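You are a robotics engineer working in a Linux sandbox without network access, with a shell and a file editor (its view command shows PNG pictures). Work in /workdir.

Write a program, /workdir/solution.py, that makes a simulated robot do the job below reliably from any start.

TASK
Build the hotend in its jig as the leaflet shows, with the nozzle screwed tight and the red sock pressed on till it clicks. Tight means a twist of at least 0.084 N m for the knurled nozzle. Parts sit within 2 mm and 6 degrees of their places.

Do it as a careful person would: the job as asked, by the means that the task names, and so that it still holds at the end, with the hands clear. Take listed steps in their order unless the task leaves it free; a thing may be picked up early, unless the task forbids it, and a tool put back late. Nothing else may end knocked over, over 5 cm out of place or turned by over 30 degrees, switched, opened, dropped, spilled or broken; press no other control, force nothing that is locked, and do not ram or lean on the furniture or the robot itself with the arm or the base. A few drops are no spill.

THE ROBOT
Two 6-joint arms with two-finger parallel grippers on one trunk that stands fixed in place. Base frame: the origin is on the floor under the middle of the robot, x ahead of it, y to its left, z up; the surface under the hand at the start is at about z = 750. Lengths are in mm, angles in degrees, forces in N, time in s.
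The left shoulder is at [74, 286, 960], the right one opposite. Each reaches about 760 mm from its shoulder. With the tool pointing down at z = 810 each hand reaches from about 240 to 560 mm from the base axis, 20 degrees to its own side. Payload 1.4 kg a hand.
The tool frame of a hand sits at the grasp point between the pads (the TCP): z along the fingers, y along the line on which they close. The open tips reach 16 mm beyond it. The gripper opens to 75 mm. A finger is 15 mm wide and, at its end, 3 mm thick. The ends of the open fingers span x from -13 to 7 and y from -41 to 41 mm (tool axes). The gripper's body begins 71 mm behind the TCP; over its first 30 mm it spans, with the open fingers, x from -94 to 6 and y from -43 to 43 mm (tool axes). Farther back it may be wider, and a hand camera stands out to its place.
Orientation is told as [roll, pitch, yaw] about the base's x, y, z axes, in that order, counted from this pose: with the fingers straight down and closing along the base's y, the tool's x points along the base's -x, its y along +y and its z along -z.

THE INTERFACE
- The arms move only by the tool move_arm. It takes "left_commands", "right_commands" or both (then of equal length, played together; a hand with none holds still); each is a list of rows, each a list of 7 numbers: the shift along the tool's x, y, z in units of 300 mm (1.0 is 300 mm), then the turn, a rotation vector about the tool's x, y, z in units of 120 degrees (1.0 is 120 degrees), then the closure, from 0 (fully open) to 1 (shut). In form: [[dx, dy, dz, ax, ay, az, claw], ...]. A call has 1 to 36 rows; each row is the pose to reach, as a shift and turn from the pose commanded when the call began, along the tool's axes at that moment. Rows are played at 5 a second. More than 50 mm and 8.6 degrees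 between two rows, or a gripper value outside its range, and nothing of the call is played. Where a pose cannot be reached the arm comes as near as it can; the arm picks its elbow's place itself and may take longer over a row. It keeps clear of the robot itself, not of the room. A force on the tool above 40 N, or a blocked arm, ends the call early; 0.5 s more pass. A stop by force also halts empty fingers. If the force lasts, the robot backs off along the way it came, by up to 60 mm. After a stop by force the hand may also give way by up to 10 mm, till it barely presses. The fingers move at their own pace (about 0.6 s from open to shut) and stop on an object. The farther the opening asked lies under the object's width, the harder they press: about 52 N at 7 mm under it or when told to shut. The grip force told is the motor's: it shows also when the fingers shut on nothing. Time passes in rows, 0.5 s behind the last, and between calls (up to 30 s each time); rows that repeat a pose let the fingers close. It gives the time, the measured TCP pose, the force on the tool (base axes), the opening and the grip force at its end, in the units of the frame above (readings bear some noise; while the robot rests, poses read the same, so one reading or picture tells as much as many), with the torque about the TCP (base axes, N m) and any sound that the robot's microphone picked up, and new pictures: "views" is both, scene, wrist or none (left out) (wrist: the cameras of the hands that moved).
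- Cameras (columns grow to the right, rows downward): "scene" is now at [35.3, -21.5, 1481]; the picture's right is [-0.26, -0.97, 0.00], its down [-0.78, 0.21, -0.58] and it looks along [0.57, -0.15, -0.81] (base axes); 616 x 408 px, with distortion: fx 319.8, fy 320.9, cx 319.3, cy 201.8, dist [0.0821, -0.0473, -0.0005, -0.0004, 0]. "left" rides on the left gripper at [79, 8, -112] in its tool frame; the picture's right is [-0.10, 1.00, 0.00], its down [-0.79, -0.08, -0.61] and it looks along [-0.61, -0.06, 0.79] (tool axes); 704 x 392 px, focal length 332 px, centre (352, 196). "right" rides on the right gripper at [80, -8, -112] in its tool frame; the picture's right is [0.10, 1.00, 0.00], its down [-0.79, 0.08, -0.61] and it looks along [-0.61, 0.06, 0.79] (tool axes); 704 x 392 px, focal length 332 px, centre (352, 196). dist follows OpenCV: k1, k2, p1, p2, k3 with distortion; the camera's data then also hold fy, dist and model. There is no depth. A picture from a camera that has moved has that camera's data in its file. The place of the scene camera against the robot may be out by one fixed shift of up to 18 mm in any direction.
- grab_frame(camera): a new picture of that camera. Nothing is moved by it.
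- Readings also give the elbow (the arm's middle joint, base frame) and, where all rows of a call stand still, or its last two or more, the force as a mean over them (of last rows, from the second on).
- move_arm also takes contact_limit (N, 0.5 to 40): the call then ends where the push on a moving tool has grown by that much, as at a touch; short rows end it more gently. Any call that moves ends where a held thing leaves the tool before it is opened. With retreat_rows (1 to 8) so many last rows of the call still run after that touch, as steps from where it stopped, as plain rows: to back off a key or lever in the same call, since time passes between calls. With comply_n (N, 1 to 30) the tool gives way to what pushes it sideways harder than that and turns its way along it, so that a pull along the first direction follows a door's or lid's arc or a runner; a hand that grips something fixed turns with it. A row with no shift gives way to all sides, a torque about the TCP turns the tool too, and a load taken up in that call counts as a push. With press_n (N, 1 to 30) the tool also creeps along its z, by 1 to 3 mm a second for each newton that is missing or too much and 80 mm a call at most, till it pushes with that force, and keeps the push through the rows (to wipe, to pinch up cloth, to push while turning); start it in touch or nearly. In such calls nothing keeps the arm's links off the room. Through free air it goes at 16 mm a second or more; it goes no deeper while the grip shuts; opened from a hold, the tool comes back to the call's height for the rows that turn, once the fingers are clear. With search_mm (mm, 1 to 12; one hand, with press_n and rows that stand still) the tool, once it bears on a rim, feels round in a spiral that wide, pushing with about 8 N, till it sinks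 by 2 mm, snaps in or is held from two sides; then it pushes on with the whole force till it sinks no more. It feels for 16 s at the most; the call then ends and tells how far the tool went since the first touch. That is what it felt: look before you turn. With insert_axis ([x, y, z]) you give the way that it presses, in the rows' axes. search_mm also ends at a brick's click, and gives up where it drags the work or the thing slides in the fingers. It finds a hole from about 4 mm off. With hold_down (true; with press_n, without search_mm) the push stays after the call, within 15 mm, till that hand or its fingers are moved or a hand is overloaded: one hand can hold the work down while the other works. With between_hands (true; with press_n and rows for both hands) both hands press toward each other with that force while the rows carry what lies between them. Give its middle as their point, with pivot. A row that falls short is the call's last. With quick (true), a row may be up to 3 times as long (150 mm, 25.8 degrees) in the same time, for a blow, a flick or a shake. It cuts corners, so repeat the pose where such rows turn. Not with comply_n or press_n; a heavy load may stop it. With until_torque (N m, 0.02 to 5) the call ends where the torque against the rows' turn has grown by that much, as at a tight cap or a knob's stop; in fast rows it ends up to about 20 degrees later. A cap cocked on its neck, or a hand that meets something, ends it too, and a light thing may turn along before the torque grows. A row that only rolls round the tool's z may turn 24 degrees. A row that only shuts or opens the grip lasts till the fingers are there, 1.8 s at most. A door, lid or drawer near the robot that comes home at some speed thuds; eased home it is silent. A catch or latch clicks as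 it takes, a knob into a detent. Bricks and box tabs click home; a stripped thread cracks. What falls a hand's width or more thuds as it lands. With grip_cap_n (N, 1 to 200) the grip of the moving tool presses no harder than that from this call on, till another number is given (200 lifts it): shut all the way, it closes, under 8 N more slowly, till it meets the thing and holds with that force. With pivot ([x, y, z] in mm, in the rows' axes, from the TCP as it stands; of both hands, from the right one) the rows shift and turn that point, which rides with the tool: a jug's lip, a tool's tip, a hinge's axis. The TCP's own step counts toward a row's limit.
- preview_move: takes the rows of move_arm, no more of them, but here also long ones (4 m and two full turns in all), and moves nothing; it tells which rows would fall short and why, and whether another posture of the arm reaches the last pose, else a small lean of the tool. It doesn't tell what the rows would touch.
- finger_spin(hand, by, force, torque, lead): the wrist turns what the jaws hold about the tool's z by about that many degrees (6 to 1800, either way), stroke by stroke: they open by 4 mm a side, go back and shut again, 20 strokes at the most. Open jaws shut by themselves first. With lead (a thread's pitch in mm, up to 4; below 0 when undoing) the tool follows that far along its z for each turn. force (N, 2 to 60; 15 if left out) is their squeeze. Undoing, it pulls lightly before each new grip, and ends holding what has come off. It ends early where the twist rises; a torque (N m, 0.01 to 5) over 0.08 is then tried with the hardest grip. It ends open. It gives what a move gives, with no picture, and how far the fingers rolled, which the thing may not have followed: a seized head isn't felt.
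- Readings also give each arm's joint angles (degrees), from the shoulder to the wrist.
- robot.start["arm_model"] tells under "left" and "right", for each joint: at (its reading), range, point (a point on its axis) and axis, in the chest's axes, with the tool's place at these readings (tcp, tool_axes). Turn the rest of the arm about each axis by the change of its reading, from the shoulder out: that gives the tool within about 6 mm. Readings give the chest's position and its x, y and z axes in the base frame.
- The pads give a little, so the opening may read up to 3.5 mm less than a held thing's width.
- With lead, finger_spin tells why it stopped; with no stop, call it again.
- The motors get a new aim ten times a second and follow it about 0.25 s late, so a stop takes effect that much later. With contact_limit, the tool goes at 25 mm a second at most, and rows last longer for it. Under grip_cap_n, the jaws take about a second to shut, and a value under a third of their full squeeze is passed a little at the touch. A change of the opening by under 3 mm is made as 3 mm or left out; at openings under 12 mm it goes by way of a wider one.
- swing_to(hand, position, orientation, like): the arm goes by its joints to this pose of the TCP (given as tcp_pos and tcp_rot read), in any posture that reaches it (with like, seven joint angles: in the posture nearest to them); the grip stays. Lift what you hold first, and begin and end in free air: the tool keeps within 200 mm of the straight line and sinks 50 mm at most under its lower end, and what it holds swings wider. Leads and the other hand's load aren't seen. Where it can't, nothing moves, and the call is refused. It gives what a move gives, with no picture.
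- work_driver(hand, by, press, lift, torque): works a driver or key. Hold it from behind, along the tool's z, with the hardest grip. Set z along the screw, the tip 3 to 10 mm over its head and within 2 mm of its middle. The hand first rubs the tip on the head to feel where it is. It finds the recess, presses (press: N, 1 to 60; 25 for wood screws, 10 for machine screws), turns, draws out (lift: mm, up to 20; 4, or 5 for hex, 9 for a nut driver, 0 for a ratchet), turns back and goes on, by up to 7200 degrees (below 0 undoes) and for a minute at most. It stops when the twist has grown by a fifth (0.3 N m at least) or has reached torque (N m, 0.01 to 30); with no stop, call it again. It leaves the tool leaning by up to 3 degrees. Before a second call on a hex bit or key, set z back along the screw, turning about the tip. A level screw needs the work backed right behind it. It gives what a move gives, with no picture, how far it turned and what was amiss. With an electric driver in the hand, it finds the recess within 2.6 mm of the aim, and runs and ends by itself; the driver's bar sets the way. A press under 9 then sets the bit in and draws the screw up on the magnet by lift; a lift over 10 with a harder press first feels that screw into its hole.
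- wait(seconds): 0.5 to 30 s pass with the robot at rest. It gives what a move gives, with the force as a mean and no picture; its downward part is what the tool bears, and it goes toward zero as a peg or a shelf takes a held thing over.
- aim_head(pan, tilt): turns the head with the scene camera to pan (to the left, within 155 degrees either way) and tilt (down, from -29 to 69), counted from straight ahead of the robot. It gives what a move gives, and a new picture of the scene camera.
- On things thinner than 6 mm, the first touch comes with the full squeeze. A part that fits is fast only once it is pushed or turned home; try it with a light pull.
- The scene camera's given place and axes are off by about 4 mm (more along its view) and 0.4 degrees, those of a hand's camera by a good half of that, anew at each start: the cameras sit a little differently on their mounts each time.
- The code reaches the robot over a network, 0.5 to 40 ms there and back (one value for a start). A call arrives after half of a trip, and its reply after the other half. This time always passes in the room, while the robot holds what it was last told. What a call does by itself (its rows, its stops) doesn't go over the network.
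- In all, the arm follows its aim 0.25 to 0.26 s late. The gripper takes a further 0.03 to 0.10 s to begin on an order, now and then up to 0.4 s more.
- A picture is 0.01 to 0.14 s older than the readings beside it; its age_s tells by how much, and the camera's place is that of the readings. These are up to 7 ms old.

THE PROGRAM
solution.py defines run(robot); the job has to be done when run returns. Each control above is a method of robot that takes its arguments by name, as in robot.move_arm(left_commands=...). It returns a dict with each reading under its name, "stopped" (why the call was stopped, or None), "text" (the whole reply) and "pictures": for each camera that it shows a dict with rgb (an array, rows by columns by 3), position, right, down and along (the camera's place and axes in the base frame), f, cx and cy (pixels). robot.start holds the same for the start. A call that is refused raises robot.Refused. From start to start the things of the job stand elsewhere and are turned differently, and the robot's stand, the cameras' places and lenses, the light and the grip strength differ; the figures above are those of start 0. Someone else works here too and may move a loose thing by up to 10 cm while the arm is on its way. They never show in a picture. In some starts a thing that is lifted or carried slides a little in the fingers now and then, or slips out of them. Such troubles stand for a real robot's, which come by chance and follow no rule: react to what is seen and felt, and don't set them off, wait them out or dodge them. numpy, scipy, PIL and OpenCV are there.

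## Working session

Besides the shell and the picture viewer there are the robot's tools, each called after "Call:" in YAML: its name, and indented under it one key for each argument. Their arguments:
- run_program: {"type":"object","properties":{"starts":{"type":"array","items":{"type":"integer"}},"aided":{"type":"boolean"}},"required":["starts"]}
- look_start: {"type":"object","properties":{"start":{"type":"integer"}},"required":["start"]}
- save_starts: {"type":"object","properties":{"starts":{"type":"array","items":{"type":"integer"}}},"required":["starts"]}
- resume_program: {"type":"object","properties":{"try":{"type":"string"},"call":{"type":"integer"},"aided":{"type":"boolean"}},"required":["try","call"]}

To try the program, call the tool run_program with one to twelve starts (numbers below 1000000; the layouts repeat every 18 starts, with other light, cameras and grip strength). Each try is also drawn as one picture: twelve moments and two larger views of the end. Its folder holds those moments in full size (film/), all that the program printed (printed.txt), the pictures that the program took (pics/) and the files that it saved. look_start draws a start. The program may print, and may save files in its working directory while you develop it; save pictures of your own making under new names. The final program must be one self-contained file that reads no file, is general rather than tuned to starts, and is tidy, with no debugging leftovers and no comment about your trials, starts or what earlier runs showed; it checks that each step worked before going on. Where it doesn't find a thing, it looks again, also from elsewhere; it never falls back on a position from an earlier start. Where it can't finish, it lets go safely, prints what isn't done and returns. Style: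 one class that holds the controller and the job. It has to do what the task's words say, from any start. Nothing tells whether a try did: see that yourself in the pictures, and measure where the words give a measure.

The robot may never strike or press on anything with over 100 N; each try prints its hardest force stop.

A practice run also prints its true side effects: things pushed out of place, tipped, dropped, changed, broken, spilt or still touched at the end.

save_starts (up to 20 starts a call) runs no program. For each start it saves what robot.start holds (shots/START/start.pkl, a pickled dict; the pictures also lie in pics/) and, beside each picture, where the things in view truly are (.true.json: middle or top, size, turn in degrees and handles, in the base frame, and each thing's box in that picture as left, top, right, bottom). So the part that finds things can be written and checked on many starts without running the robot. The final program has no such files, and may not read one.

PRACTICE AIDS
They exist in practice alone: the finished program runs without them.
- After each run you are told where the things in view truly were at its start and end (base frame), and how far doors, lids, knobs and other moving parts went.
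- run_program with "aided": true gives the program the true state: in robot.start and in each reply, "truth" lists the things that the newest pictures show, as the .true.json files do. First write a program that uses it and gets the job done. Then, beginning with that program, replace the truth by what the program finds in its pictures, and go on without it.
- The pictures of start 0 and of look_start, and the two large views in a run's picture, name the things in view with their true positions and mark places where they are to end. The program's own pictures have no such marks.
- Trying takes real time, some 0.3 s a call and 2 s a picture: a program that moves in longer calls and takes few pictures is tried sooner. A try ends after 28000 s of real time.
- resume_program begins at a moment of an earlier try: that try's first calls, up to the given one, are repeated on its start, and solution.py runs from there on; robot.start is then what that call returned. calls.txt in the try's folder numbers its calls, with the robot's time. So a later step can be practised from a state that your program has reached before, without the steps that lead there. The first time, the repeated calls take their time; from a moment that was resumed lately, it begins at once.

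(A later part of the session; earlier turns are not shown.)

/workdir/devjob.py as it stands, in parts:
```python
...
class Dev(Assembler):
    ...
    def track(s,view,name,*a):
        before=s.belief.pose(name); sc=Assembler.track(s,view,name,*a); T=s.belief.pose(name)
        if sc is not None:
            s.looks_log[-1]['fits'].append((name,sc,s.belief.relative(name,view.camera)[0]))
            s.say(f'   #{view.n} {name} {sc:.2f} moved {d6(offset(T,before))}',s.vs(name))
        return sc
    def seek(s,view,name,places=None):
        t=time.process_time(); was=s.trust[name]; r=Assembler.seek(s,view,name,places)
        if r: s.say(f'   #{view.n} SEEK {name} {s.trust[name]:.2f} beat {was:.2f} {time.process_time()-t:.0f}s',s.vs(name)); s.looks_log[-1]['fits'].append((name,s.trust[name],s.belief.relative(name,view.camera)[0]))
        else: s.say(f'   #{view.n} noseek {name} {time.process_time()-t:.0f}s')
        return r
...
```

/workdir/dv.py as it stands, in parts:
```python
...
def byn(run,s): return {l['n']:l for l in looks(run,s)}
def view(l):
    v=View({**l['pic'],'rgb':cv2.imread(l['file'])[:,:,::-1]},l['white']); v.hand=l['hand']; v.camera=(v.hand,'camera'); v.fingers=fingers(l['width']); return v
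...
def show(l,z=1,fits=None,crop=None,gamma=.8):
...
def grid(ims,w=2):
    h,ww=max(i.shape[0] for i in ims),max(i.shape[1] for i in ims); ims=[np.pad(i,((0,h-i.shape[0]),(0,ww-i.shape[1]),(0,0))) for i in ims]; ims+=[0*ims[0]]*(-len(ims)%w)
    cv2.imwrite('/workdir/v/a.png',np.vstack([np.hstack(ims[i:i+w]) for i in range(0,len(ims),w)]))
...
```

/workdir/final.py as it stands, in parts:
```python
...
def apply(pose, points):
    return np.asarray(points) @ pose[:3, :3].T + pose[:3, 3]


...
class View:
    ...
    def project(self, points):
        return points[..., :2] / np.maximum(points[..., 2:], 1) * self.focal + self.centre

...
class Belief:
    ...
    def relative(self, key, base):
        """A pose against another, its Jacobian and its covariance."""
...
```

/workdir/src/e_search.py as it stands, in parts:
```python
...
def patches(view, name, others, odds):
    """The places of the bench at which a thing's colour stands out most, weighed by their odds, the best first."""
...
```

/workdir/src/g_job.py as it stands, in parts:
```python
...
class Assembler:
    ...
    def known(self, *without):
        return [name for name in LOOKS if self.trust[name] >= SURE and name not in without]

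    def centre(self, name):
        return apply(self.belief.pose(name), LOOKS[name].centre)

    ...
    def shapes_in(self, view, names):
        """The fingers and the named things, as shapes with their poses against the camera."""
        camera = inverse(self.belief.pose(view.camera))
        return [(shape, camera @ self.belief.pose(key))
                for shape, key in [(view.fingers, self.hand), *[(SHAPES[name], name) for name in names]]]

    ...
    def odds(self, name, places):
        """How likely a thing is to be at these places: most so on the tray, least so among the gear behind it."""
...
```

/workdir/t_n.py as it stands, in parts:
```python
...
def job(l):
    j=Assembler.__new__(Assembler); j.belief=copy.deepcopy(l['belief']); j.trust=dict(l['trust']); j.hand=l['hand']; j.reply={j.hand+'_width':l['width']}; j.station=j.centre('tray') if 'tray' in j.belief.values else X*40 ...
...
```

```bash
cd /workdir; cat devjob.py; cat lg.py; cat dv.py; cat t_cp.py; cat t_n.py; cat ed.py; cat build.py; cat solution.py
```

```text
"dev subclass: logging, truth"
import sys; sys.path.insert(0,'/workdir/src')
from g_job import *
import g_job,pickle,copy,time,traceback
np.set_printoptions(precision=1,suppress=True,linewidth=200)
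NAMES={'hotend jig':'jig','hotend tray':'tray','finned cooler':'cooler','fan shroud':'shroud','small fan':'fan','insulator ring':'ring','heater core':'core','knurled nozzle':'nozzle','silicone sock':'sock'}
def d6(v): return np.r_[v[:3],np.degrees(v[3:])]
def slim(b):
    b=copy.deepcopy(b); b.covariance=b.covariance.astype(np.float32); return b
class Spy:
    def __init__(s,robot,job):
        s.r,s.job,s.n=robot,job,0; s.start=robot.start; s.Refused=robot.Refused
    def __getattr__(s,name):
        def call(**kw):
            s.n+=1; r=getattr(s.r,name)(**kw); s.job.called(name,kw,r); return r
        return call
class Stop(BaseException): pass
class Dev(Assembler):
    until=None
    def __init__(s,robot):
        s.out=open('log.txt','w'); s.looks_log=[]; s.truth={}; s.t0=time.time(); s.pending=None; s.setbacks=0
        s.take(robot.start); Assembler.__init__(s,Spy(robot,s)); g_job.print=s.printed
    def printed(s,text): s.say('PRINT',text)
    def say(s,*a): print(*a,file=s.out,flush=True)
    def take(s,r):
        for t in r.get('truth',[]):
            if t['name'] in NAMES: s.truth[NAMES[t['name']]]=t
    def called(s,name,kw,r):
        s.take(r); s.lastr=r
        if r.get('time',0)>s.max_time: raise Stop
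        hand=kw.get('hand') or ('left' if 'left_commands' in kw else 'right' if 'right_commands' in kw else None)
        if hand and 'time' in r: s.pending=(name,hand,{k:v for k,v in kw.items() if k not in('hand','views','position','orientation','like') and 'commands' not in k})
    def note(s,r):
        Assembler.note(s,r)
        if s.pending:
            name,h,kw=s.pending; s.pending=None; T=s.belief.pose(h)
            extra=[l for l in r['text'].split('\n') if l.strip() and not l.startswith(('time','left_','right_','chest','head pan')) and 'joints allow' not in l and 'stop' not in l]
            s.say(f"#{s.robot.n} t={r['time']:.0f} {name[:5]} {h[0]} {T[:3,3]} ypr={Rotation.from_matrix(T[:3,:3]@DOWN).as_euler('ZYX',degrees=True).round()} F={np.round(r.get(h+'_mean force',r[h+'_force'])).astype(int)} tz={r[h+'_torque'][2]} w={r[h+'_width']} g={r[h+'_finger_force']:.0f}",kw or '',r['stopped'] or '',*extra)
    def look(s):
        v=Assembler.look(s); hand=s.hand; v.n=s.robot.n; p={k:x for k,x in s.lastr['pictures'][hand].items() if k!='rgb'}
        s.looks_log.append(dict(n=v.n,hand=hand,pic=p,white=s.white[hand],width=s.width(hand),belief=slim(s.belief),trust=dict(s.trust),truth=dict(s.truth),seen=[NAMES.get(t['name']) for t in s.lastr.get('truth',[])],fits=[]))
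        return v
    def vs(s,name):
        t=s.truth.get(name); T=s.belief.pose(name)
        if not t: return f'at {s.centre(name)}'
        c=apply(T,Z*SHAPES[name].corners[:,2].max()/2)
        return f"vs truth {c-t['centre']} yaw {np.degrees(np.arctan2(T[1,0],T[0,0])):.0f}/{t['yaw']:.0f} tilt {np.degrees(np.arccos(min(1,T[2,2]))):.0f}/{t['tilt']}"
    def track(s,view,name,*a):
        before=s.belief.pose(name); sc=Assembler.track(s,view,name,*a); T=s.belief.pose(name)
        if sc is not None:
            s.looks_log[-1]['fits'].append((name,sc,s.belief.relative(name,view.camera)[0]))
            s.say(f'   #{view.n} {name} {sc:.2f} moved {d6(offset(T,before))}',s.vs(name))
        return sc
    def seek(s,view,name,places=None):
        t=time.process_time(); was=s.trust[name]; r=Assembler.seek(s,view,name,places)
        if r: s.say(f'   #{view.n} SEEK {name} {s.trust[name]:.2f} beat {was:.2f} {time.process_time()-t:.0f}s',s.vs(name)); s.looks_log[-1]['fits'].append((name,s.trust[name],s.belief.relative(name,view.camera)[0]))
        else: s.say(f'   #{view.n} noseek {name} {time.process_time()-t:.0f}s')
        return r
    def plan(s,name):
        t=time.process_time(); r=Assembler.plan(s,name); e=lambda T:Rotation.from_matrix(T[:3,:3]@DOWN).as_euler('ZYX',degrees=True).round()
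        s.say('PLAN',name,r[0],np.array(s.total),f'w{r[1].width}+{r[1].gap}',e(r[2]),e(r[3]),'' if r[4] is None else f'STAGE {r[4][:3,3]}',f'{time.process_time()-t:.0f}s'); return r
    def stroke(s):
        r=Assembler.stroke(s); s.say('STROKE',r[0],r[1],r[2][0],r[2][-1]); return r
    def follow(s,hand,poses,*a,**k):
        Assembler.follow(s,hand,poses,*a,**k); n=s.held()
        if n and sys._getframe(1).f_code.co_name=='insert': s.err(n)
    def confirm(s,name):
        try: Assembler.confirm(s,name)
        finally:
            t,j=s.truth.get(name),s.truth.get('jig')
            if t and j: s.say('SEATED',name,s.belief.parents[name],'est',(inverse(s.seat_of(name))@s.belief.pose(name))[:3,3],'true',turn(Z,-j['yaw'])@(np.array(t['centre'])-[*j['centre'][:2],0]),t['foot_top_z'][0],'tilt',t['tilt'],'yaw',(t['yaw']-j['yaw']+180)%360-180)
    def advance(s):
        step=s.held() or s.undone()[0]; s.checkpoint(str(s.robot.n)); s.say('STEP',step,'held' if s.held() else '',s.unchecked and 'check '+s.unchecked or '',f'#{s.robot.n}')
        if s.until and s.until(s): raise Stop
        Assembler.advance(s)
    def attempt(s,*a):
        ok=Assembler.attempt(s,*a); s.setbacks+=not ok
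        if s.setbacks>s.max_setbacks: raise Stop
        return ok
    max_setbacks=10; max_time=2100
    def save(s):
        pickle.dump(s.looks_log,open('looks.pkl','wb')); print('calls',s.robot.n,'real %.0f cpu %.0f'%(time.time()-s.t0,time.process_time()),'setbacks',s.setbacks,'left',s.undone())
    def guard(s,f):
        try: f()
        except Stop: pass
        except Exception: s.say(traceback.format_exc()); print(traceback.format_exc()[-400:])
        s.save()
    def err(s,name):
        seat=s.seat_of(name); T=inverse(seat)@s.belief.pose(name); R=seat[:3,:3]; st=360/PARTS[name].ways; e=np.r_[R@T[:3,3],np.degrees(R@T[:3,2])[:2],(np.degrees(np.arctan2(T[1,0],T[0,0]))+st/2)%st-st/2]; s.say('      ERR',name,e); return e
    def checkpoint(s,tag,**kw):
        pickle.dump(({k:v for k,v in s.__dict__.items() if k not in('robot','out','looks_log','lastr','until')},s.robot.n,kw),open(f'cp_{tag}.pkl','wb'))
    @classmethod
    def restore(c,robot,path):
        s=c.__new__(c); d,n,s.kw=pickle.load(open(path,'rb')); s.letdowns=[]; s.__dict__.update(d); s.robot=Spy(robot,s); s.robot.n=n; s.out=open('log.txt','w'); s.looks_log=[]; s.t0=time.time(); s.take(robot.start); s.setbacks=0; g_job.print=s.printed; return s
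    def carry_on(s): s.build()
"brief log: python lg.py run start [from to]"
import sys,re
f=f'/workdir/runs/{int(sys.argv[1]):03d}_start{sys.argv[2]}/log.txt'; L=open(f).read().split('\n')
if len(sys.argv)>3:
    a,b=int(sys.argv[3]),int(sys.argv[4]); n=0
    for l in L:
        m=re.match(r'\s*#(\d+)',l); n=int(m.group(1)) if m else n
        if a<=n<=b: print(re.sub(r' +',' ',l).replace('[ ','[')[:200])
else:
    out=''; n=0
    for l in L:
        m=re.match(r'\s*#(\d+)',l); n=int(m.group(1)) if m else n
        if 'ERR' in l: out+=' %d:'%n+','.join(l.split('[')[1].strip(' ]').split()[:3])
        elif not m and l.strip() and 'CHECKP' not in l: out+='\n#%d '%n+re.sub(r' +',' ',l)[:200]
        elif m and l.startswith('#') and re.search(r'g=\d+\s+(\{.*?\})?\s*[a-zA-Z]',l): out+='\n'+l.split()[0]+' '+re.sub(r'.*g=\d+\s+(\{.*?\})?\s*','',l)[:150]+'\n'
    print(out)
"dev helpers"
import sys; sys.path.insert(0,'/workdir/src')
from g_job import *
import pickle,time,glob,copy
np.set_printoptions(precision=2,suppress=True,linewidth=200)
def d6(v): return np.r_[v[:3],np.degrees(v[3:])]
def looks(run,s):
    d=glob.glob(f'/workdir/runs/{int(run):03d}_start{s}')[0]; L=pickle.load(open(d+'/looks.pkl','rb'))
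    F=sorted([f for f in glob.glob(d+'/pics/*.png') if '/000_' not in f and 'scene' not in f],key=lambda f:int(f.split('/')[-1].split('_')[0]))
    for l,f in zip(L[::-1],F[::-1]): l['file']=f
    for l in L:
        if 'belief' in l and not hasattr(l['belief'],'flex'): l['belief'].flex=dict.fromkeys(SIDES,np.zeros(6))
    return L
def byn(run,s): return {l['n']:l for l in looks(run,s)}
def view(l):
    v=View({**l['pic'],'rgb':cv2.imread(l['file'])[:,:,::-1]},l['white']); v.hand=l['hand']; v.camera=(v.hand,'camera'); v.fingers=fingers(l['width']); return v
COL=dict(tray=(255,255,0),jig=(0,255,255),cooler=(255,0,255),shroud=(0,255,0),fan=(0,128,255),ring=(0,0,255),core=(255,128,0),nozzle=(255,255,255),sock=(0,255,255))
def show(l,z=1,fits=None,crop=None,gamma=.8):
    v=view(l); im=cv2.resize((255*(v.rgb[:,:,::-1]/255.)**gamma).astype(np.uint8),None,fx=z,fy=z,interpolation=cv2.INTER_CUBIC); T=[]
    for name,sc,P in {f[0]:f for f in (l['fits'] if fits is None else fits)}.values():
        U=(v.trace(v.outline(SHAPES[name],P,[],400),P)[1]+.5)*z
        for u in U: cv2.circle(im,(int(u[0]),int(u[1])),0,COL[name])
        if len(U): T.append((f'{name[:3]}{sc:.2f}',U.mean(0),COL[name]))
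    im=np.ascontiguousarray(im[::-1,::-1])
    for t,u,c in T: cv2.putText(im,t,(int(im.shape[1]-u[0])+8,int(im.shape[0]-u[1]-12)),0,.4,c,1)
    if crop: im=np.ascontiguousarray(im[int(crop[1]*z):int(crop[3]*z),int(crop[0]*z):int(crop[2]*z)])
    cv2.putText(im,str(l['n']),(3,14),0,0.5,(0,255,255),1); return im
def grid(ims,w=2):
    h,ww=max(i.shape[0] for i in ims),max(i.shape[1] for i in ims); ims=[np.pad(i,((0,h-i.shape[0]),(0,ww-i.shape[1]),(0,0))) for i in ims]; ims+=[0*ims[0]]*(-len(ims)%w)
    cv2.imwrite('/workdir/v/a.png',np.vstack([np.hstack(ims[i:i+w]) for i in range(0,len(ims),w)]))
if __name__=='__main__':
    L=byn(sys.argv[1],sys.argv[2]); N=[int(a) for a in sys.argv[3:] if a.isdigit()]
    if '-z' in sys.argv: grid([show(L[n],2,crop=(232,110,472,330)) for n in N],3)
    else: grid([show(L[n]) for n in N])
from dv import *
import devjob
def load(run,start,n):
    d,_,_=pickle.load(open(f'/workdir/runs/{run:03d}_start{start}/cp_{n}.pkl','rb')); j=Assembler.__new__(Assembler); j.__dict__.update(d); return j
def ypr(T): return Rotation.from_matrix(T[:3,:3]@DOWN).as_euler('ZYX',degrees=True).round()
from dv import *
import sys
def job(l):
    j=Assembler.__new__(Assembler); j.belief=copy.deepcopy(l['belief']); j.trust=dict(l['trust']); j.hand=l['hand']; j.reply={j.hand+'_width':l['width']}; j.station=j.centre('tray') if 'tray' in j.belief.values else X*400; j.surveyed=True; j.fumbles=[]; j.letdowns=[]; j.take_anew=j.tight=j.clicked=False; j.turned=0; j.stands={k:frame([60,-300*SIDES[k],959.8]) for k in SIDES}; return j
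if __name__=='__main__':
    L=byn(30,5)
    for n in L:
        l=L[n]
        if not (20<n<308) or 'nozzle' not in l['seen']: continue
        j=job(l); v=view(l); t=np.array(l['truth']['nozzle']['centre'])
        if j.trust['tray']<SURE or j.held(): continue
        j.track(v,'tray'); v.room,_,v.doubt=j.belief.relative(None,v.camera)
        d=np.linalg.norm(apply(v.room,t))
        if d>310: continue
        head=t+[12,0,0]; j.trust['nozzle']=LOST
        P=patches(v,'nozzle',j.shapes_in(v,j.known('nozzle',*FLOORS)),j.odds('nozzle',AREA))
        r=j.seek(v,'nozzle',[head+[2,-1,0]])
        print(n,int(d),[int(np.linalg.norm((p-head)[:2])) for p in P],'direct',r,round(j.trust['nozzle'],2))
import re
def sub(f,a,b):
    s=open(f).read(); assert s.count(a)==1,(f,a,s.count(a)); open(f,'w').write(s.replace(a,b))
def between(f,a,b,new):
    s=open(f).read(); i=s.index(a); j=s.index(b,i) if b else len(s); open(f,'w').write(s[:i]+new+s[j:])
J,P,S,B,D='src/g_job.py','src/f_plan.py','src/e_search.py','src/e_belief.py','devjob.py'
"concatenate src into one file: python3 build.py [out]"
import re,sys,glob
HEAD='''"""Builds the hotend in its jig: cooler, shroud, fan, ring, core, nozzle (screwed tight) and sock (pressed on).

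The hand cameras match models of the parts to the edges and colours in their pictures. A Kalman filter joins these
fits with the arms' readings, so that each move is aimed by where the fingers truly are against the part or its seat.
Lengths are in mm; poses are 4 x 4 matrices in the base frame unless told otherwise.
"""
from collections import namedtuple

import cv2
import numpy as np
from numpy.lib.stride_tricks import sliding_window_view
from scipy.linalg import block_diag
from scipy.spatial.transform import Rotation
'''
TITLES={'a_geo':'Geometry','b_shapes':'The shapes of the things','c_arm':'The arms','d_sight':'Pictures','e_belief':'Estimating poses','e_search':'Finding things','f_plan':'Grasps and clearance','g_job':'The controller and the job'}
out=HEAD
for f,title in TITLES.items():
    lines=[l for l in open(f'/workdir/src/{f}.py').read().split('\n') if not re.match(r'(from \S+ )?import ',l) and not l.endswith('# DEV')]
    out+=('\n' if f=='a_geo' else '\n\n')+f'# ======== {title} ========\n\n'+'\n'.join(lines).strip('\n')+'\n'
open(sys.argv[1] if len(sys.argv)>1 else '/workdir/final.py','w').write(out)
import sys; sys.path.insert(0,'/workdir')
from devjob import *
def run(robot):
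    j=Dev(robot)
    def main():
        j.carry_on()
    j.guard(main)
```

```bash
cd /workdir; export OPENBLAS_NUM_THREADS=1; python3 lg.py 34 84 | tail -40; python3 lg.py 34 84 205 290 | grep -v noseek | cut -c1-170 | head -120
```

```text
#176 PLAN fan right [3.5 0. 0.5 0. ] w30+12 [-50. -6. 1.] [106. -4. -0.] 0s 186:-1.3,-0.6,22.7 187:-0.9,0.3,19.8 188:-0.2,0.5,13.8 189:-1.3,0.1,6.7
#193 STEP ring check fan #193
#198 SEATED fan shroud est [0. 0. 0.] true [ -0.6 -12.4 799. ] 784.0 tilt 1 yaw 0.0
#198 STEP ring #198
#206 PLAN ring left [7.7 0.4 0.3 4. ] w18+12 [-90. -5. 1.] [30. -5. 0.] STAGE [320. 40. 750.] 3s
#218 STEP ring held #218
#218 PLAN ring left [7.4 0. 0.3 4.1] w18+12 [-91. -6. 1.] [-120. -1. 1.] STAGE [320. 40. 750.] 4s
#227 STEP ring #227
#235 PLAN ring right [4.5 0.3 0.7 0. ] w18+12 [ 50. -16. -2.] [-33. -15. -0.] 1s
#240 PRINT Setback: the ring is not where it was
#243 STEP ring #243
#251 PRINT Setback: the ring is not where it seemed to be
#254 STEP ring #254
#367 STEP ring #367
#379 PLAN ring left [52.5 39.1 0.3 10. ] w18+12 [-68. -8. 3.] [-120. 0. 0.] STAGE [322.5 44.3 759. ] 6s
#386 PRINT Setback: the ring is not where it was
#389 STEP ring #389
#401 PLAN ring left [52.7 39.4 0.2 10. ] w18+12 [-86. -11. -3.] [-100. -10. 0.] STAGE [320.9 44.9 759. ] 5s
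#405 PRINT Setback: the ring is not where it was
#408 STEP ring #408
#415 PRINT Setback: the ring is not where it seemed to be
#418 STEP ring #418
#445 STEP ring #445
#453 PLAN ring left [39.2 31.2 0.2 4.3] w18+12 [-146. 4. 1.] [-50. -10. 0.] STAGE [320. 40. 750.] 5s
#457 PRINT Setback: the ring is not where it was
#460 STEP ring #460
#467 PLAN ring left [41. 33.4 0.3 3.8] w18+12 [-139. -1. 4.] [-50. -15. 0.] STAGE [320. -40. 750.] 5s
#471 PRINT Setback: the ring is not where it was
#474 STEP ring #474
#481 PLAN ring left [38.8 30.7 0.3 4.3] w18+12 [-133. -0. 1.] [-50. -15. 0.] STAGE [320. -40. 750.] 5s
#490 PRINT Setback: the fingers did not close on the ring as meant
#493 STEP ring #493
#501 PLAN ring right [42.3 38.2 0.6 0. ] w18+12 [ 47. -30. -1.] [-34. -15. 0.] 4s
#511 PRINT Setback: the fingers did not close on the ring as meant
#514 STEP ring #514
#523 PLAN ring left [42.4 34.3 0.3 4.3] w18+12 [-135. -1. 0.] [-50. -15. 0.] STAGE [320. -40. 750.] 5s
#527 PRINT Setback: the ring is not where it was
#530 STEP ring #530
#537 PLAN ring left [42.5 34.5 0.3 4.2] w18+12 [-134. -1. 1.] [-50. -15. 0.] STAGE [320. -40. 750.] 5s
#541 PRINT Setback: the ring is not where it was
#205 t=350 move_ l [461. 178.7 835.6] ypr=[30. -15. -0.] F=[-5 2 0] tz=-0.07 w=0.0 g=39 
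 #206 tray 1.06 moved [0. 0.1 -0. 0. 0. -0. ] vs truth [3.7 -8.2 -0. ] yaw -91/-90 tilt 0/0
 #206 sock 0.98 moved [0. 0.1 -0. 0. 0.1 -0.9] vs truth [7.4 -7.8 0.1] yaw -1/-90 tilt 1/0
 #206 core 0.77 moved [-0.1 0.1 -0. 0.1 0. -0.1] vs truth [6. -8.9 0.6] yaw 168/28 tilt 8/5
 #206 nozzle 0.98 moved [-0. 0.1 -0. 0.3 -0.4 0.1] vs truth [6.3 -8.1 -0.3] yaw -128/15 tilt 82/82
 #206 ring 1.41 moved [0. 0. 0. 0.1 0. -0.1] vs truth [4.8 -7.9 0.1] yaw -0/-90 tilt 1/0
PLAN ring left [7.7 0.4 0.3 4. ] w18+12 [-90. -5. 1.] [30. -5. 0.] STAGE [320. 40. 750.] 3s
#207 t=356 move_ l [458.9 178.5 882.5] ypr=[30. -15. -1.] F=[2 -1 -1] tz=-0.06 w=0.0 g=40 
#208 t=358 swing l [452.5 203.1 882.9] ypr=[-89. -5. 2.] F=[-6 2 0] tz=0.06 w=0.0 g=39 
#209 t=359 move_ l [459.3 198.1 827.5] ypr=[-90. -5. 1.] F=[0 0 2] tz=0.04 w=30.0 g=0 
 #210 tray 0.97 moved [-0.1 -0.1 0. 0. 0. 0. ] vs truth [3.6 -8.3 -0. ] yaw -91/-90 tilt 0/0
 #210 ring 1.47 moved [-0. -0.1 0. -0.4 0.1 0. ] vs truth [4.8 -7.9 0.2] yaw -0/-90 tilt 1/0
#211 t=362 move_ l [466.5 195.5 789.9] ypr=[-90. -5. 1.] F=[-7 1 0] tz=-0.02 w=30.0 g=0 
#212 t=363 move_ l [468.3 194.7 790.5] ypr=[-90. -5. 1.] F=[-6 0 0] tz=0.01 w=30.0 g=0 
 #213 tray 0.78 moved [0.1 0. 0. -0. -0. -0. ] vs truth [3.6 -8.1 -0. ] yaw -91/-90 tilt 0/0
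 #213 ring 1.45 moved [-0.1 0. -0. -0.5 0.1 -0.6] vs truth [4.8 -7.9 0.1] yaw -1/-90 tilt 1/0
#214 t=365 move_ l [467.3 194.7 772.1] ypr=[-91. -6. 1.] F=[0 0 2] tz=0.02 w=30.0 g=0 
#215 t=367 move_ l [466.4 195.3 771.9] ypr=[-91. -6. 1.] F=[0 -1 2] tz=0.06 w=16.8 g=19 {'grip_cap_n': 20} 
#216 t=368 move_ l [466.5 195.5 772.1] ypr=[-91. -6. 1.] F=[1 -2 1] tz=0.01 w=16.8 g=19 
#217 t=370 move_ l [466.7 195.2 802.2] ypr=[-91. -6. 1.] F=[-1 0 -2] tz=0.02 w=16.8 g=18 
 #218 ring 1.01 moved [-0.1 -0.4 -0.2 -4.2 0.9 -0.1] vs truth [5. -8.1 1.2] yaw -91/-89 tilt 5/0
STEP ring held #218
PLAN ring left [7.4 0. 0.3 4.1] w18+12 [-91. -6. 1.] [-120. -1. 1.] STAGE [320. 40. 750.] 4s
#219 t=376 move_ l [448. 199.9 880.9] ypr=[-91. -6. 1.] F=[0 1 -2] tz=-0.05 w=16.8 g=19 
#220 t=377 swing l [312.3 52.9 876.6] ypr=[-120. -1. 0.] F=[3 -3 0] tz=-0.03 w=16.8 g=19 
#221 t=378 move_ l [320. 41.9 802.7] ypr=[-120. -1. 1.] F=[0 0 2] tz=0.0 w=16.8 g=19 
 #222 ring 0.37 moved [-0.1 -0.1 -0.2 -0.4 0.3 0. ] vs truth [0.9 -8.9 0.3] yaw -120/-118 tilt 1/5
#223 t=381 move_ l [319.5 42. 772. ] ypr=[-120. -0. 1.] F=[0 0 1] tz=-0.05 w=16.8 g=19 
#224 t=382 move_ l [319.2 43. 768.9] ypr=[-120. -0. 1.] F=[-1 1 4] tz=0.04 w=16.8 g=18 
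#225 t=383 move_ l [319. 43. 769.6] ypr=[-120. -0. 1.] F=[-1 0 0] tz=0.04 w=16.8 g=19 
#226 t=384 move_ l [319.3 42.7 769.5] ypr=[-120. -0. 1.] F=[-1 1 0] tz=-0.01 w=28.0 g=0 
#227 t=386 move_ l [319.5 42.1 794.9] ypr=[-120. -0. 1.] F=[-1 0 -2] tz=-0.02 w=28.0 g=0 
STEP ring #227
#228 t=388 move_ l [305.5 53.6 880. ] ypr=[-120. -0. 1.] F=[2 0 -2] tz=-0.06 w=28.0 g=0 
#229 t=389 swing l [302.3 46.5 878.2] ypr=[-53. -14. 0.] F=[3 -4 0] tz=-0.07 w=28.0 g=0 
#230 t=390 move_ l [305.9 44.3 832.7] ypr=[-52. -15. -0.] F=[1 -1 2] tz=-0.02 w=4.4 g=0 
 #231 tray 0.67 moved [-0.2 0. 0. -0. 0. 0. ] vs truth [0.4 -8.1 -0. ] yaw -91/-91 tilt 0/0
 #231 ring 1.02 moved [-0.9 0.9 0.3 -2.3 -0.9 -0.4] vs truth [2. -8.9 0.2] yaw -0/-118 tilt 2/0
#232 t=394 move_ l [303. 47.9 879.8] ypr=[-52. -15. -0.] F=[0 0 -2] tz=-0.01 w=0.0 g=25 
#233 t=396 swing l [310.5 34.6 881.3] ypr=[30. -14. -0.] F=[-1 1 0] tz=-0.04 w=0.0 g=24 
#234 t=397 move_ l [313.5 29.5 834.5] ypr=[30. -15. -0.] F=[0 2 1] tz=-0.05 w=0.0 g=25 
 #235 tray 0.81 moved [-0.2 -0.2 -0. 0. 0. -0.1] vs truth [0.9 -9.1 -0. ] yaw -91/-91 tilt 0/0
 #235 jig 0.18 moved [-0. -0.1 -0. -0. 0. 0.1] vs truth [-1.2 -10. 0.5] yaw 16/17 tilt 0/0
 #235 ring 0.91 moved [-0.5 1.3 -0.1 1.8 -0.8 0.3] vs truth [1.3 -7.5 0.1] yaw -0/-118 tilt 2/0
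PLAN ring right [4.5 0.3 0.7 0. ] w18+12 [50. -16. -2.] [-33. -15. -0.] 1s
#236 t=402 move_ l [310.3 34.5 881.9] ypr=[30. -15. -0.] F=[-1 0 -2] tz=0.03 w=0.0 g=25 
#237 t=404 swing l [244. 421.3 958.5] ypr=[33. -0. 0.] F=[4 2 2] tz=0.03 w=0.0 g=24 
#238 t=406 swing r [303.4 19.3 881.8] ypr=[50. -15. -2.] F=[-3 -4 0] tz=0.07 w=0.0 g=40 
#239 t=407 move_ r [308. 31.3 825.2] ypr=[50. -15. -1.] F=[0 0 2] tz=0.03 w=30.0 g=0 
 #240 tray 0.79 moved [0.1 -0. 0. 0. 0. -0.1] vs truth [1.2 -9.7 -0. ] yaw -92/-91 tilt 0/0
 #240 ring -1.20 moved [0. 0. 0. 0. 0. 0.] vs truth [-53.7 28.5 0.1] yaw -0/-114 tilt 2/0
PRINT Setback: the ring is not where it was
#241 t=410 move_ r [307.2 30.8 825. ] ypr=[50. -15. -1.] F=[-1 -1 -1] tz=0.03 w=30.0 g=0 
#242 t=411 move_ r [307.4 30.8 824.9] ypr=[50. -15. -1.] F=[0 0 -1] tz=-0.01 w=40.0 g=0 
#243 t=413 move_ r [307.8 31.2 870.2] ypr=[50. -15. -1.] F=[3 3 -2] tz=0.03 w=40.0 g=0 
STEP ring #243
#244 t=415 swing r [307.9 50.7 881.6] ypr=[-30. -15. 0.] F=[-1 -1 0] tz=0.09 w=40.0 g=0 
#245 t=416 move_ r [307.6 54.8 835.8] ypr=[-30. -15. -0.] F=[1 1 2] tz=0.02 w=19.6 g=0 
 #246 tray 0.75 moved [0. 0. 0. 0. -0. 0.] vs truth [1.2 -9.7 -0. ] yaw -92/-91 tilt 0/0
 #246 ring -1.31 moved [0. 0. 0. 0. 0. 0.] vs truth [-53.7 28.6 0.1] yaw -0/-114 tilt 2/0
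#247 t=424 move_ r [303.8 49.6 880.7] ypr=[-30. -15. 0.] F=[-1 0 -2] tz=0.01 w=0.0 g=20 
#248 t=426 swing r [244.2 -423.1 959.3] ypr=[-33. -0. -1.] F=[2 0 0] tz=-0.1 w=0.0 g=20 
#249 t=427 swing l [309.2 37.8 881.6] ypr=[30. -15. -0.] F=[0 0 0] tz=-0.01 w=0.0 g=25 
#250 t=429 move_ l [312.3 30.6 833.6] ypr=[30. -15. 0.] F=[0 1 2] tz=-0.04 w=0.0 g=25 
 #251 tray 0.81 moved [-0.1 -0.1 -0. 0. 0. -0.1] vs truth [1.1 -9.8 -0. ] yaw -92/-91 tilt 0/0
 #251 jig 0.21 moved [0.1 -0.1 -0. -0. 0. 0.1] vs truth [-1. -10.8 0.5] yaw 16/17 tilt 0/0
 #251 ring -1.27 moved [0. 0. 0. 0. 0. 0.] vs truth [-53.9 28.7 0.1] yaw -0/-114 tilt 2/0
PRINT Setback: the ring is not where it seemed to be
#252 t=435 move_ l [311.6 31.6 833.4] ypr=[30. -15. 0.] F=[0 0 -1] tz=-0.01 w=0.0 g=25 
#253 t=437 move_ l [311.8 31.5 833.4] ypr=[30. -15. 0.] F=[0 0 0] tz=-0.04 w=10.0 g=0 
#254 t=439 move_ l [312.6 31.4 877.3] ypr=[30. -15. -0.] F=[-1 0 -3] tz=0.04 w=10.0 g=0 
STEP ring #254
#255 t=440 swing l [294.3 53.9 878. ] ypr=[-45. -14. 0.] F=[0 -2 -1] tz=0.05 w=10.0 g=0 
#256 t=442 move_ l [292.9 55.9 854.2] ypr=[-45. -15. 0.] F=[0 -1 2] tz=0.03 w=0.0 g=29 
 #257 tray 0.84 moved [0. 0. 0. 0. -0. -0.] vs truth [1.2 -9.8 -0. ] yaw -92/-91 tilt 0/0
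#258 t=448 move_ l [292.6 56.1 880. ] ypr=[-45. -15. -0.] F=[-3 0 -3] tz=0.06 w=0.0 g=29 
#259 t=449 swing l [303. 23.7 881. ] ypr=[35. -15. -0.] F=[-5 6 -1] tz=-0.06 w=0.0 g=29 
#260 t=450 move_ l [302.1 23.4 855.1] ypr=[35. -15. 0.] F=[1 0 1] tz=-0.02 w=0.0 g=29 
 #261 tray 0.82 moved [-0. -0.1 -0. 0. 0. -0.1] vs truth [1.2 -9.9 -0. ] yaw -92/-91 tilt 0/0
 #261 jig 0.13 moved [-0. -0. -0. -0. 0. 0.] vs truth [-1. -10.8 0.5] yaw 16/17 tilt 0/0
#262 t=456 move_ l [300.9 23.4 881.2] ypr=[35. -15. 0.] F=[1 1 -2] tz=-0.03 w=0.0 g=29 
#263 t=457 swing l [297.3 57.6 878.8] ypr=[-57. -15. 0.] F=[0 -2 0] tz=0.04 w=0.0 g=29 
#264 t=458 move_ l [298.7 59.7 854.4] ypr=[-57. -15. 0.] F=[-1 -1 2] tz=0.06 w=0.0 g=28 
 #265 tray 0.75 moved [-0. 0. 0. 0. -0. -0.] vs truth [1.2 -9.9 -0. ] yaw -92/-91 tilt 0/0
#266 t=462 move_ l [300.3 58.7 882.7] ypr=[-58. -15. -0.] F=[1 -3 -1] tz=0.02 w=0.0 g=29 
#267 t=463 swing l [459.4 229.5 882.6] ypr=[29. -21. -1.] F=[-5 1 -1] tz=-0.02 w=0.0 g=29 
#268 t=464 move_ l [460.6 232. 845.9] ypr=[30. -20. 0.] F=[0 0 2] tz=-0.04 w=0.0 g=29 
 #269 tray 1.00 moved [0.1 0.2 0. -0. 0. -0.1] vs truth [1.3 -9.7 -0. ] yaw -92/-91 tilt 0/0
 #269 sock 1.13 moved [0.5 -0. 0.1 0.2 -0.1 -0. ] vs truth [3.8 -9.3 0.1] yaw -1/-90 tilt 1/0
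 #269 core 0.90 moved [-0.3 0.1 -0.3 0.1 0.1 -0.1] vs truth [4. -10.2 0.4] yaw 168/27 tilt 8/4
 #269 nozzle 0.88 moved [-0.1 0.1 -0. 0.1 -0.9 -0.4] vs truth [4.3 -9.5 -0.4] yaw -125/16 tilt 82/82
#270 t=471 move_ l [460.9 232.1 882. ] ypr=[31. -20. -0.] F=[0 0 -2] tz=0.02 w=0.0 g=29 
#271 t=472 swing l [444.2 8.3 882.9] ypr=[29. -25. -1.] F=[-2 2 0] tz=-0.06 w=0.0 g=29 
#272 t=474 move_ l [449. 7.9 842.5] ypr=[30. -25. -0.] F=[0 0 1] tz=-0.01 w=0.0 g=29 
 #273 tray 0.93 moved [0.2 -0. -0. 0. 0. -0.1] vs truth [1.6 -9.9 -0. ] yaw -92/-91 tilt 0/0
#274 t=479 move_ l [447.9 7.6 880.7] ypr=[31. -25. -1.] F=[-1 -1 -2] tz=-0.05 w=0.0 g=29 
#275 t=480 swing l [452.7 263.3 876.9] ypr=[-30. -19. 0.] F=[7 -2 -1] tz=0.06 w=0.0 g=29 
#276 t=481 move_ l [452.7 264.8 846.4] ypr=[-30. -20. 0.] F=[0 0 1] tz=0.04 w=0.0 g=29 
 #277 tray 0.97 moved [0.2 0.1 -0. -0. 0. 0. ] vs truth [1.8 -9.8 -0. ] yaw -92/-91 tilt 0/0
 #277 sock 1.18 moved [0.2 -0.2 -0. -0.7 -0. -0.1] vs truth [4.5 -9.5 0.2] yaw -1/-90 tilt 1/0
 #277 core 0.67 moved [-0.1 -0. -0.1 -0.1 -0. 0.1] vs truth [4.1 -10.3 0.4] yaw 168/27 tilt 8/4
 #277 nozzle 0.97 moved [0.5 -0.3 -0.9 -6.9 3.2 -3.6] vs truth [3.9 -9.4 1.1] yaw -124/16 tilt 76/82
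#278 t=487 move_ l [450.8 266.4 880.9] ypr=[-30. -20. 0.] F=[1 -1 -2] tz=0.08 w=0.0 g=28 
#279 t=488 swing l [437.5 52.2 881.5] ypr=[-30. -25. -0.] F=[-7 4 -2] tz=-0.07 w=0.0 g=29 
#280 t=489 move_ l [438.6 48.1 842.2] ypr=[-30. -25. -0.] F=[-2 2 1] tz=-0.06 w=0.0 g=29 
 #281 tray 0.77 moved [-0. -0. -0. 0. 0. 0.1] vs truth [1.7 -9.7 -0. ] yaw -92/-91 tilt 0/0
 #281 jig 0.19 moved [-0.1 -0.1 -0. 0. 0. -0. ] vs truth [-1.2 -10.9 0.4] yaw 16/17 tilt 0/0
 #281 core 0.71 moved [-0. 0.1 0. 0.1 0.5 0.5] vs truth [4.2 -10.2 0.5] yaw 169/27 tilt 7/4
#282 t=496 move_ l [436.1 48.3 880.3] ypr=[-30. -25. -0.] F=[-3 2 -3] tz=-0.03 w=0.0 g=29 
#283 t=497 swing l [308.3 40.5 878.4] ypr=[-0. -15. -0.] F=[5 -5 0] tz=-0.03 w=0.0 g=29 
#284 t=498 move_ l [304.5 41.7 849.1] ypr=[0. -15. 0.] F=[0 -1 1] tz=-0.07 w=0.0 g=28 
 #285 tray 0.87 moved [0. -0. -0. -0. 0. -0.1] vs truth [1.7 -9.7 -0. ] yaw -92/-91 tilt 0/0
 #285 jig 0.03 moved [-0. -0. -0. 0. 0. -0.] vs truth [-1.3 -11. 0.4] yaw 16/17 tilt 0/0
#286 t=504 move_ l [304.5 41.3 880. ] ypr=[0. -15. 0.] F=[0 2 -3] tz=-0.02 w=0.0 g=29 
#287 t=505 swing l [243.3 421.7 958.6] ypr=[33. -0. 0.] F=[3 0 -1] tz=0.04 w=0.0 g=29 
#288 t=507 swing r [306.5 -112.1 885.2] ypr=[36. -16. 0.] F=[2 2 2] tz=-0.03 w=0.0 g=20 
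#289 t=508 move_ r [303.4 -110.6 854.6] ypr=[37. -15. -0.] F=[0 0 2] tz=0.12 w=0.0 g=20 
 #290 tray 0.36 moved [0. -0. 0. 0. 0. -0.] vs truth [1.7 -9.7 -0. ] yaw -92/-91 tilt 0/0
 #290 jig 0.38 moved [-0.1 0.2 -0. -0. 0. 0. ] vs truth [-1.4 -10.8 0.4] yaw 16/17 tilt 0/0
 #290 cooler 0.64 moved [0.1 -0.3 -0. 0.1 -0.1 0.1] vs truth [-0.6 -10.6 -0.6] yaw 17/-163 tilt 0/0
```

```bash
cd /workdir; export OPENBLAS_NUM_THREADS=1; python3 dv.py 34 84 235 246 251 261
```

```text
(no output)
```

View /workdir/v/a.png

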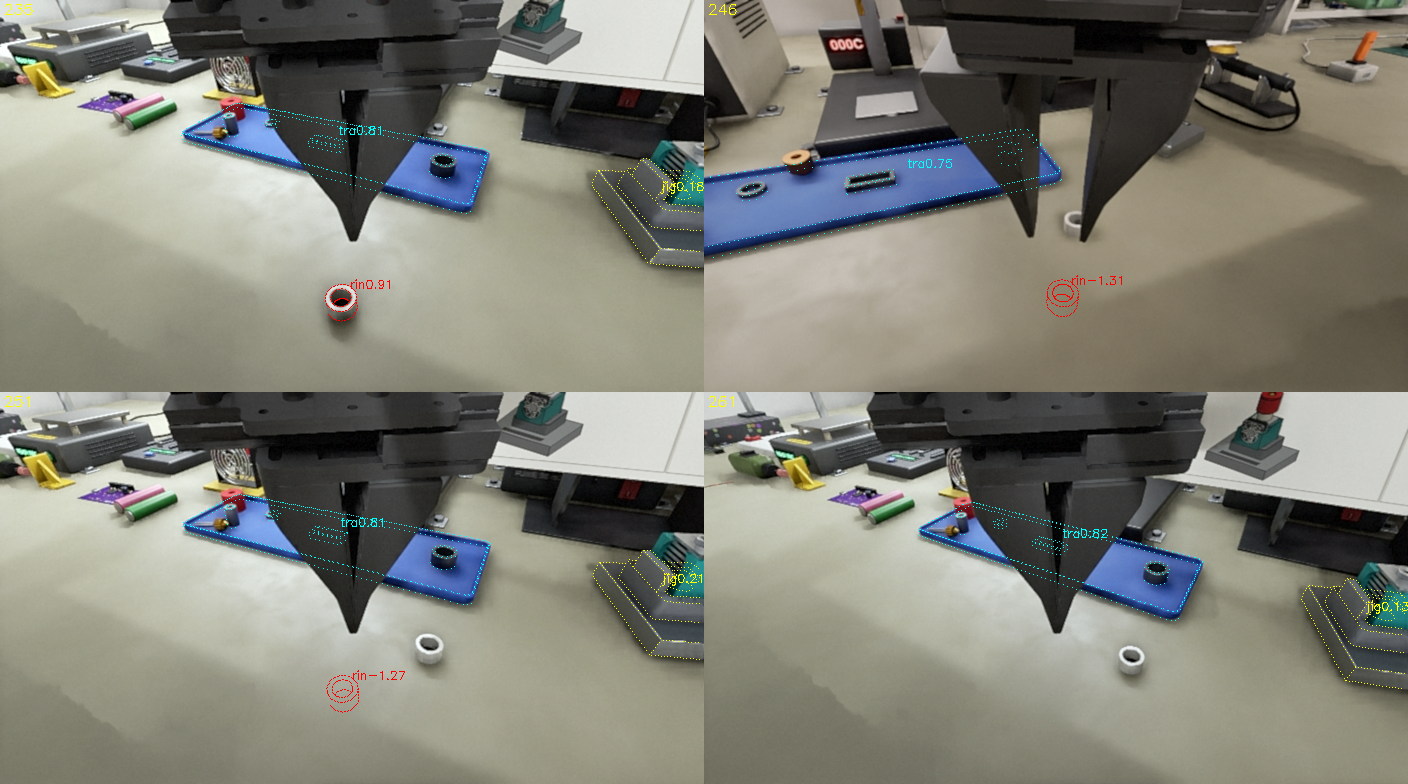

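```bash
cd /workdir; export OPENBLAS_NUM_THREADS=1; cat > t_ring.py <<'E'
from t_n import *
run,start,name=int(sys.argv[1]),sys.argv[2],sys.argv[3]
L=byn(run,start); ims=[]
for n in map(int,sys.argv[4:]):
    l=L[n]; j=job(l); v=view(l); t=np.array(l['truth'][name]['centre'])
    j.track(v,'tray'); v.room,_,v.doubt=j.belief.relative(None,v.camera)
    j.trust[name]=LOST
    P=patches(v,name,j.shapes_in(v,j.known(name,*FLOORS)),j.odds(name,AREA))
    off=j.centre('tray')-l['truth']['tray']['centre']; off[2]=0
    t=t+off
    u=v.project(apply(v.room,t)).astype(int)
    print(n,'dist',int(np.linalg.norm(apply(v.room,t))),[int(np.linalg.norm((p-t)[:2])) for p in P],'white',l['white'])
    print('  direct',j.seek(v,name,[t]),round(j.trust[name],2))
    m=v.maps[2+LOOKS[name].material,PAD:-PAD,PAD:-PAD]
    ims+= [show(l,fits=[]),np.ascontiguousarray(np.dstack([np.uint8(255*np.sqrt(m))]*3)[::-1,::-1])]
    if 0<=u[0]<700 and 0<=u[1]<390: print(v.colour[u[1]-8:u[1]+9:4,u[0]].T)
grid(ims)
E
python3 t_ring.py 34 84 ring 251 261 285
```

```text
251 dist 231 [58, 140, 47, 94, 109] white [165. 167. 145.]
  direct True -0.02
[[ 0.   -0.01  0.01  0.01  0.  ]
 [ 0.07  0.13  0.02  0.06  0.06]
 [-0.04  0.39 -1.4  -0.56 -0.43]]
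261 dist 252 [70, 58, 105, 121, 93] white [165. 167. 145.]
  direct True -0.01
[[ 0.   -0.01 -0.02  0.01 -0.  ]
 [ 0.06  0.12  0.04  0.07  0.07]
 [-0.22  0.34 -1.74 -0.57 -0.41]]
285 dist 258 [149, 65, 166, 123, 81] white [165. 167. 145.]
  direct True -0.02
[[ 0.   -0.01 -0.    0.01 -0.  ]
 [ 0.07  0.12  0.01  0.07  0.09]
 [-0.07  0.28 -1.4  -0.52 -0.13]]
```

View /workdir/v/a.png

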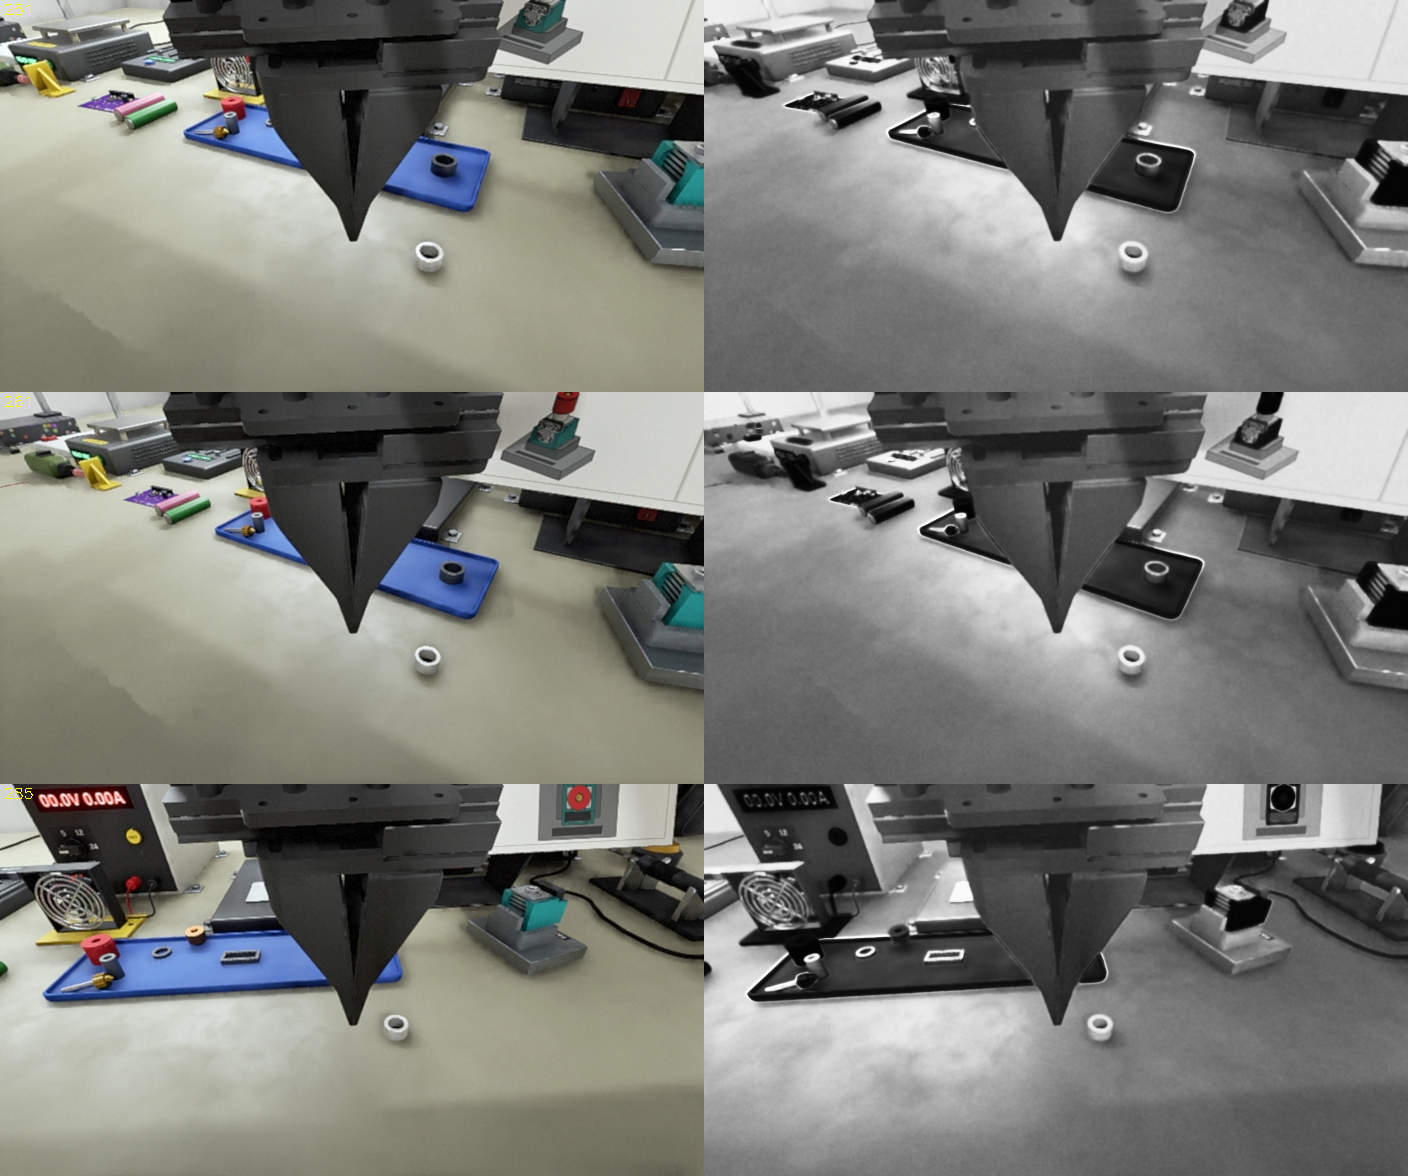

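```bash
cd /workdir; export OPENBLAS_NUM_THREADS=1; grep -h "SEEK ring" runs/034_start84/log.txt | cut -c1-140; echo; python3 lg.py 34 53 | tail -32; grep -h "SEEK ring" runs/034_start53/log.txt | cut -c1-140
```

```text
   #25 SEEK ring 0.44 beat -1.00 1s vs truth [ 3.9 -3.6  0.2] yaw 2/-90 tilt 2/0
   #367 SEEK ring -0.21 beat -1.00 4s vs truth [102.7 247.1   8. ] yaw -47/-114 tilt 90/0
   #445 SEEK ring -0.21 beat -1.00 3s vs truth [111.4   7.2   5.2] yaw 1/-114 tilt 9/0

#446 STEP ring #446
#454 PLAN ring left [11.8 3.4 0.2 4.7] w18+12 [-19. -11. 2.] [-50. -10. 0.] STAGE [320. 40. 750.] 5s
#465 stopped in row 2 (left hand): the held thing left the tool; the commanded pose is now the measured one

#465 PRINT Setback: the arm was stopped: stopped in row 2 (left hand): the held thing left the tool; the commanded pose is now the measured one
#468 STEP ring #468
#480 PLAN ring left [10.1 1.8 0.3 4.5] w18+12 [ -6. -21. 1.] [-60. -20. -0.] STAGE [320. 40. 750.] 4s
#490 PRINT Setback: the fingers did not close on the ring as meant
#493 STEP ring #493
#509 STEP ring #509
#517 PLAN ring left [11.3 2.8 0.4 4.6] w18+12 [ 19. -26. -0.] [-50. -25. 0.] STAGE [320. -40. 750.] 5s
#528 PRINT Setback: the fingers did not close on the ring as meant
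#531 STEP ring #531
#555 STEP ring #555
#563 PLAN ring left [14.7 6.3 0.2 4.7] w18+12 [ -7. -10. 0.] [-50. -10. 0.] STAGE [320. 40. 750.] 3s
#574 PRINT Setback: the fingers did not close on the ring as meant
#577 STEP ring #577
#593 STEP ring #593
#601 PLAN ring left [15.4 7.2 0.2 4.5] w18+12 [ 12. -16. 0.] [-40. -15. -0.] STAGE [320. 40. 750.] 5s
#612 stopped in row 4 (left hand): the held thing left the tool; the commanded pose is now the measured one

#612 PRINT Setback: the ring slipped out of the fingers
#615 STEP ring #615
#742 PRINT Setback: the ring is nowhere to be seen
#745 STEP ring #745
#757 STEP ring #757
#765 PLAN ring left [14.1 5.7 0.3 4.7] w18+12 [ 5. -21. -0.] [-60. -20. -0.] STAGE [320. 40. 750.] 4s
#777 PRINT Setback: the fingers did not close on the ring as meant
#780 STEP ring #780
#804 STEP ring #804
#812 PLAN ring left [12.8 4.2 0.4 4.7] w18+12 [ 22. -26. -0.] [-50. -25. 0.] STAGE [320. -40. 750.] 5s
#824 PRINT Setback: the fingers did not close on the ring as meant
   #25 SEEK ring 0.32 beat -1.00 1s vs truth [11.9  5.6  0.2] yaw 2/-90 tilt 1/0
   #446 SEEK ring 0.41 beat -1.00 3s vs truth [289.8 282.2   4.3] yaw -3/-100 tilt 2/0
   #472 SEEK ring -0.12 beat -0.21 1s vs truth [289.5 287.4   4.5] yaw -2/-100 tilt 4/0
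   #476 SEEK ring 0.54 beat 0.40 1s vs truth [290.1 280.7   4.2] yaw 0/-100 tilt 1/0
   #501 SEEK ring -0.25 beat -1.00 3s vs truth [289.7 280.4   4.2] yaw 0/-100 tilt 1/0
   #509 SEEK ring 0.29 beat -0.25 2s vs truth [290.3 282.7   4.2] yaw -1/-100 tilt 1/0
   #547 SEEK ring -0.22 beat -1.00 3s vs truth [291.9 283.1   4.1] yaw 1/-100 tilt 2/0
   #593 SEEK ring 0.07 beat -1.00 4s vs truth [294.2 283.4   4. ] yaw -2/-100 tilt 1/0
   #749 SEEK ring -0.21 beat -1.00 3s vs truth [301.  285.6   8.4] yaw -5/-100 tilt 85/0
   #753 SEEK ring -0.08 beat -0.21 3s vs truth [296.4 281.5   4.2] yaw -1/-100 tilt 1/0
   #757 SEEK ring 0.03 beat -0.08 3s vs truth [296.  289.6   4.4] yaw -2/-100 tilt 3/0
   #788 SEEK ring -0.21 beat -1.00 4s vs truth [297.7 281.8   4.3] yaw 1/-100 tilt 1/0
```

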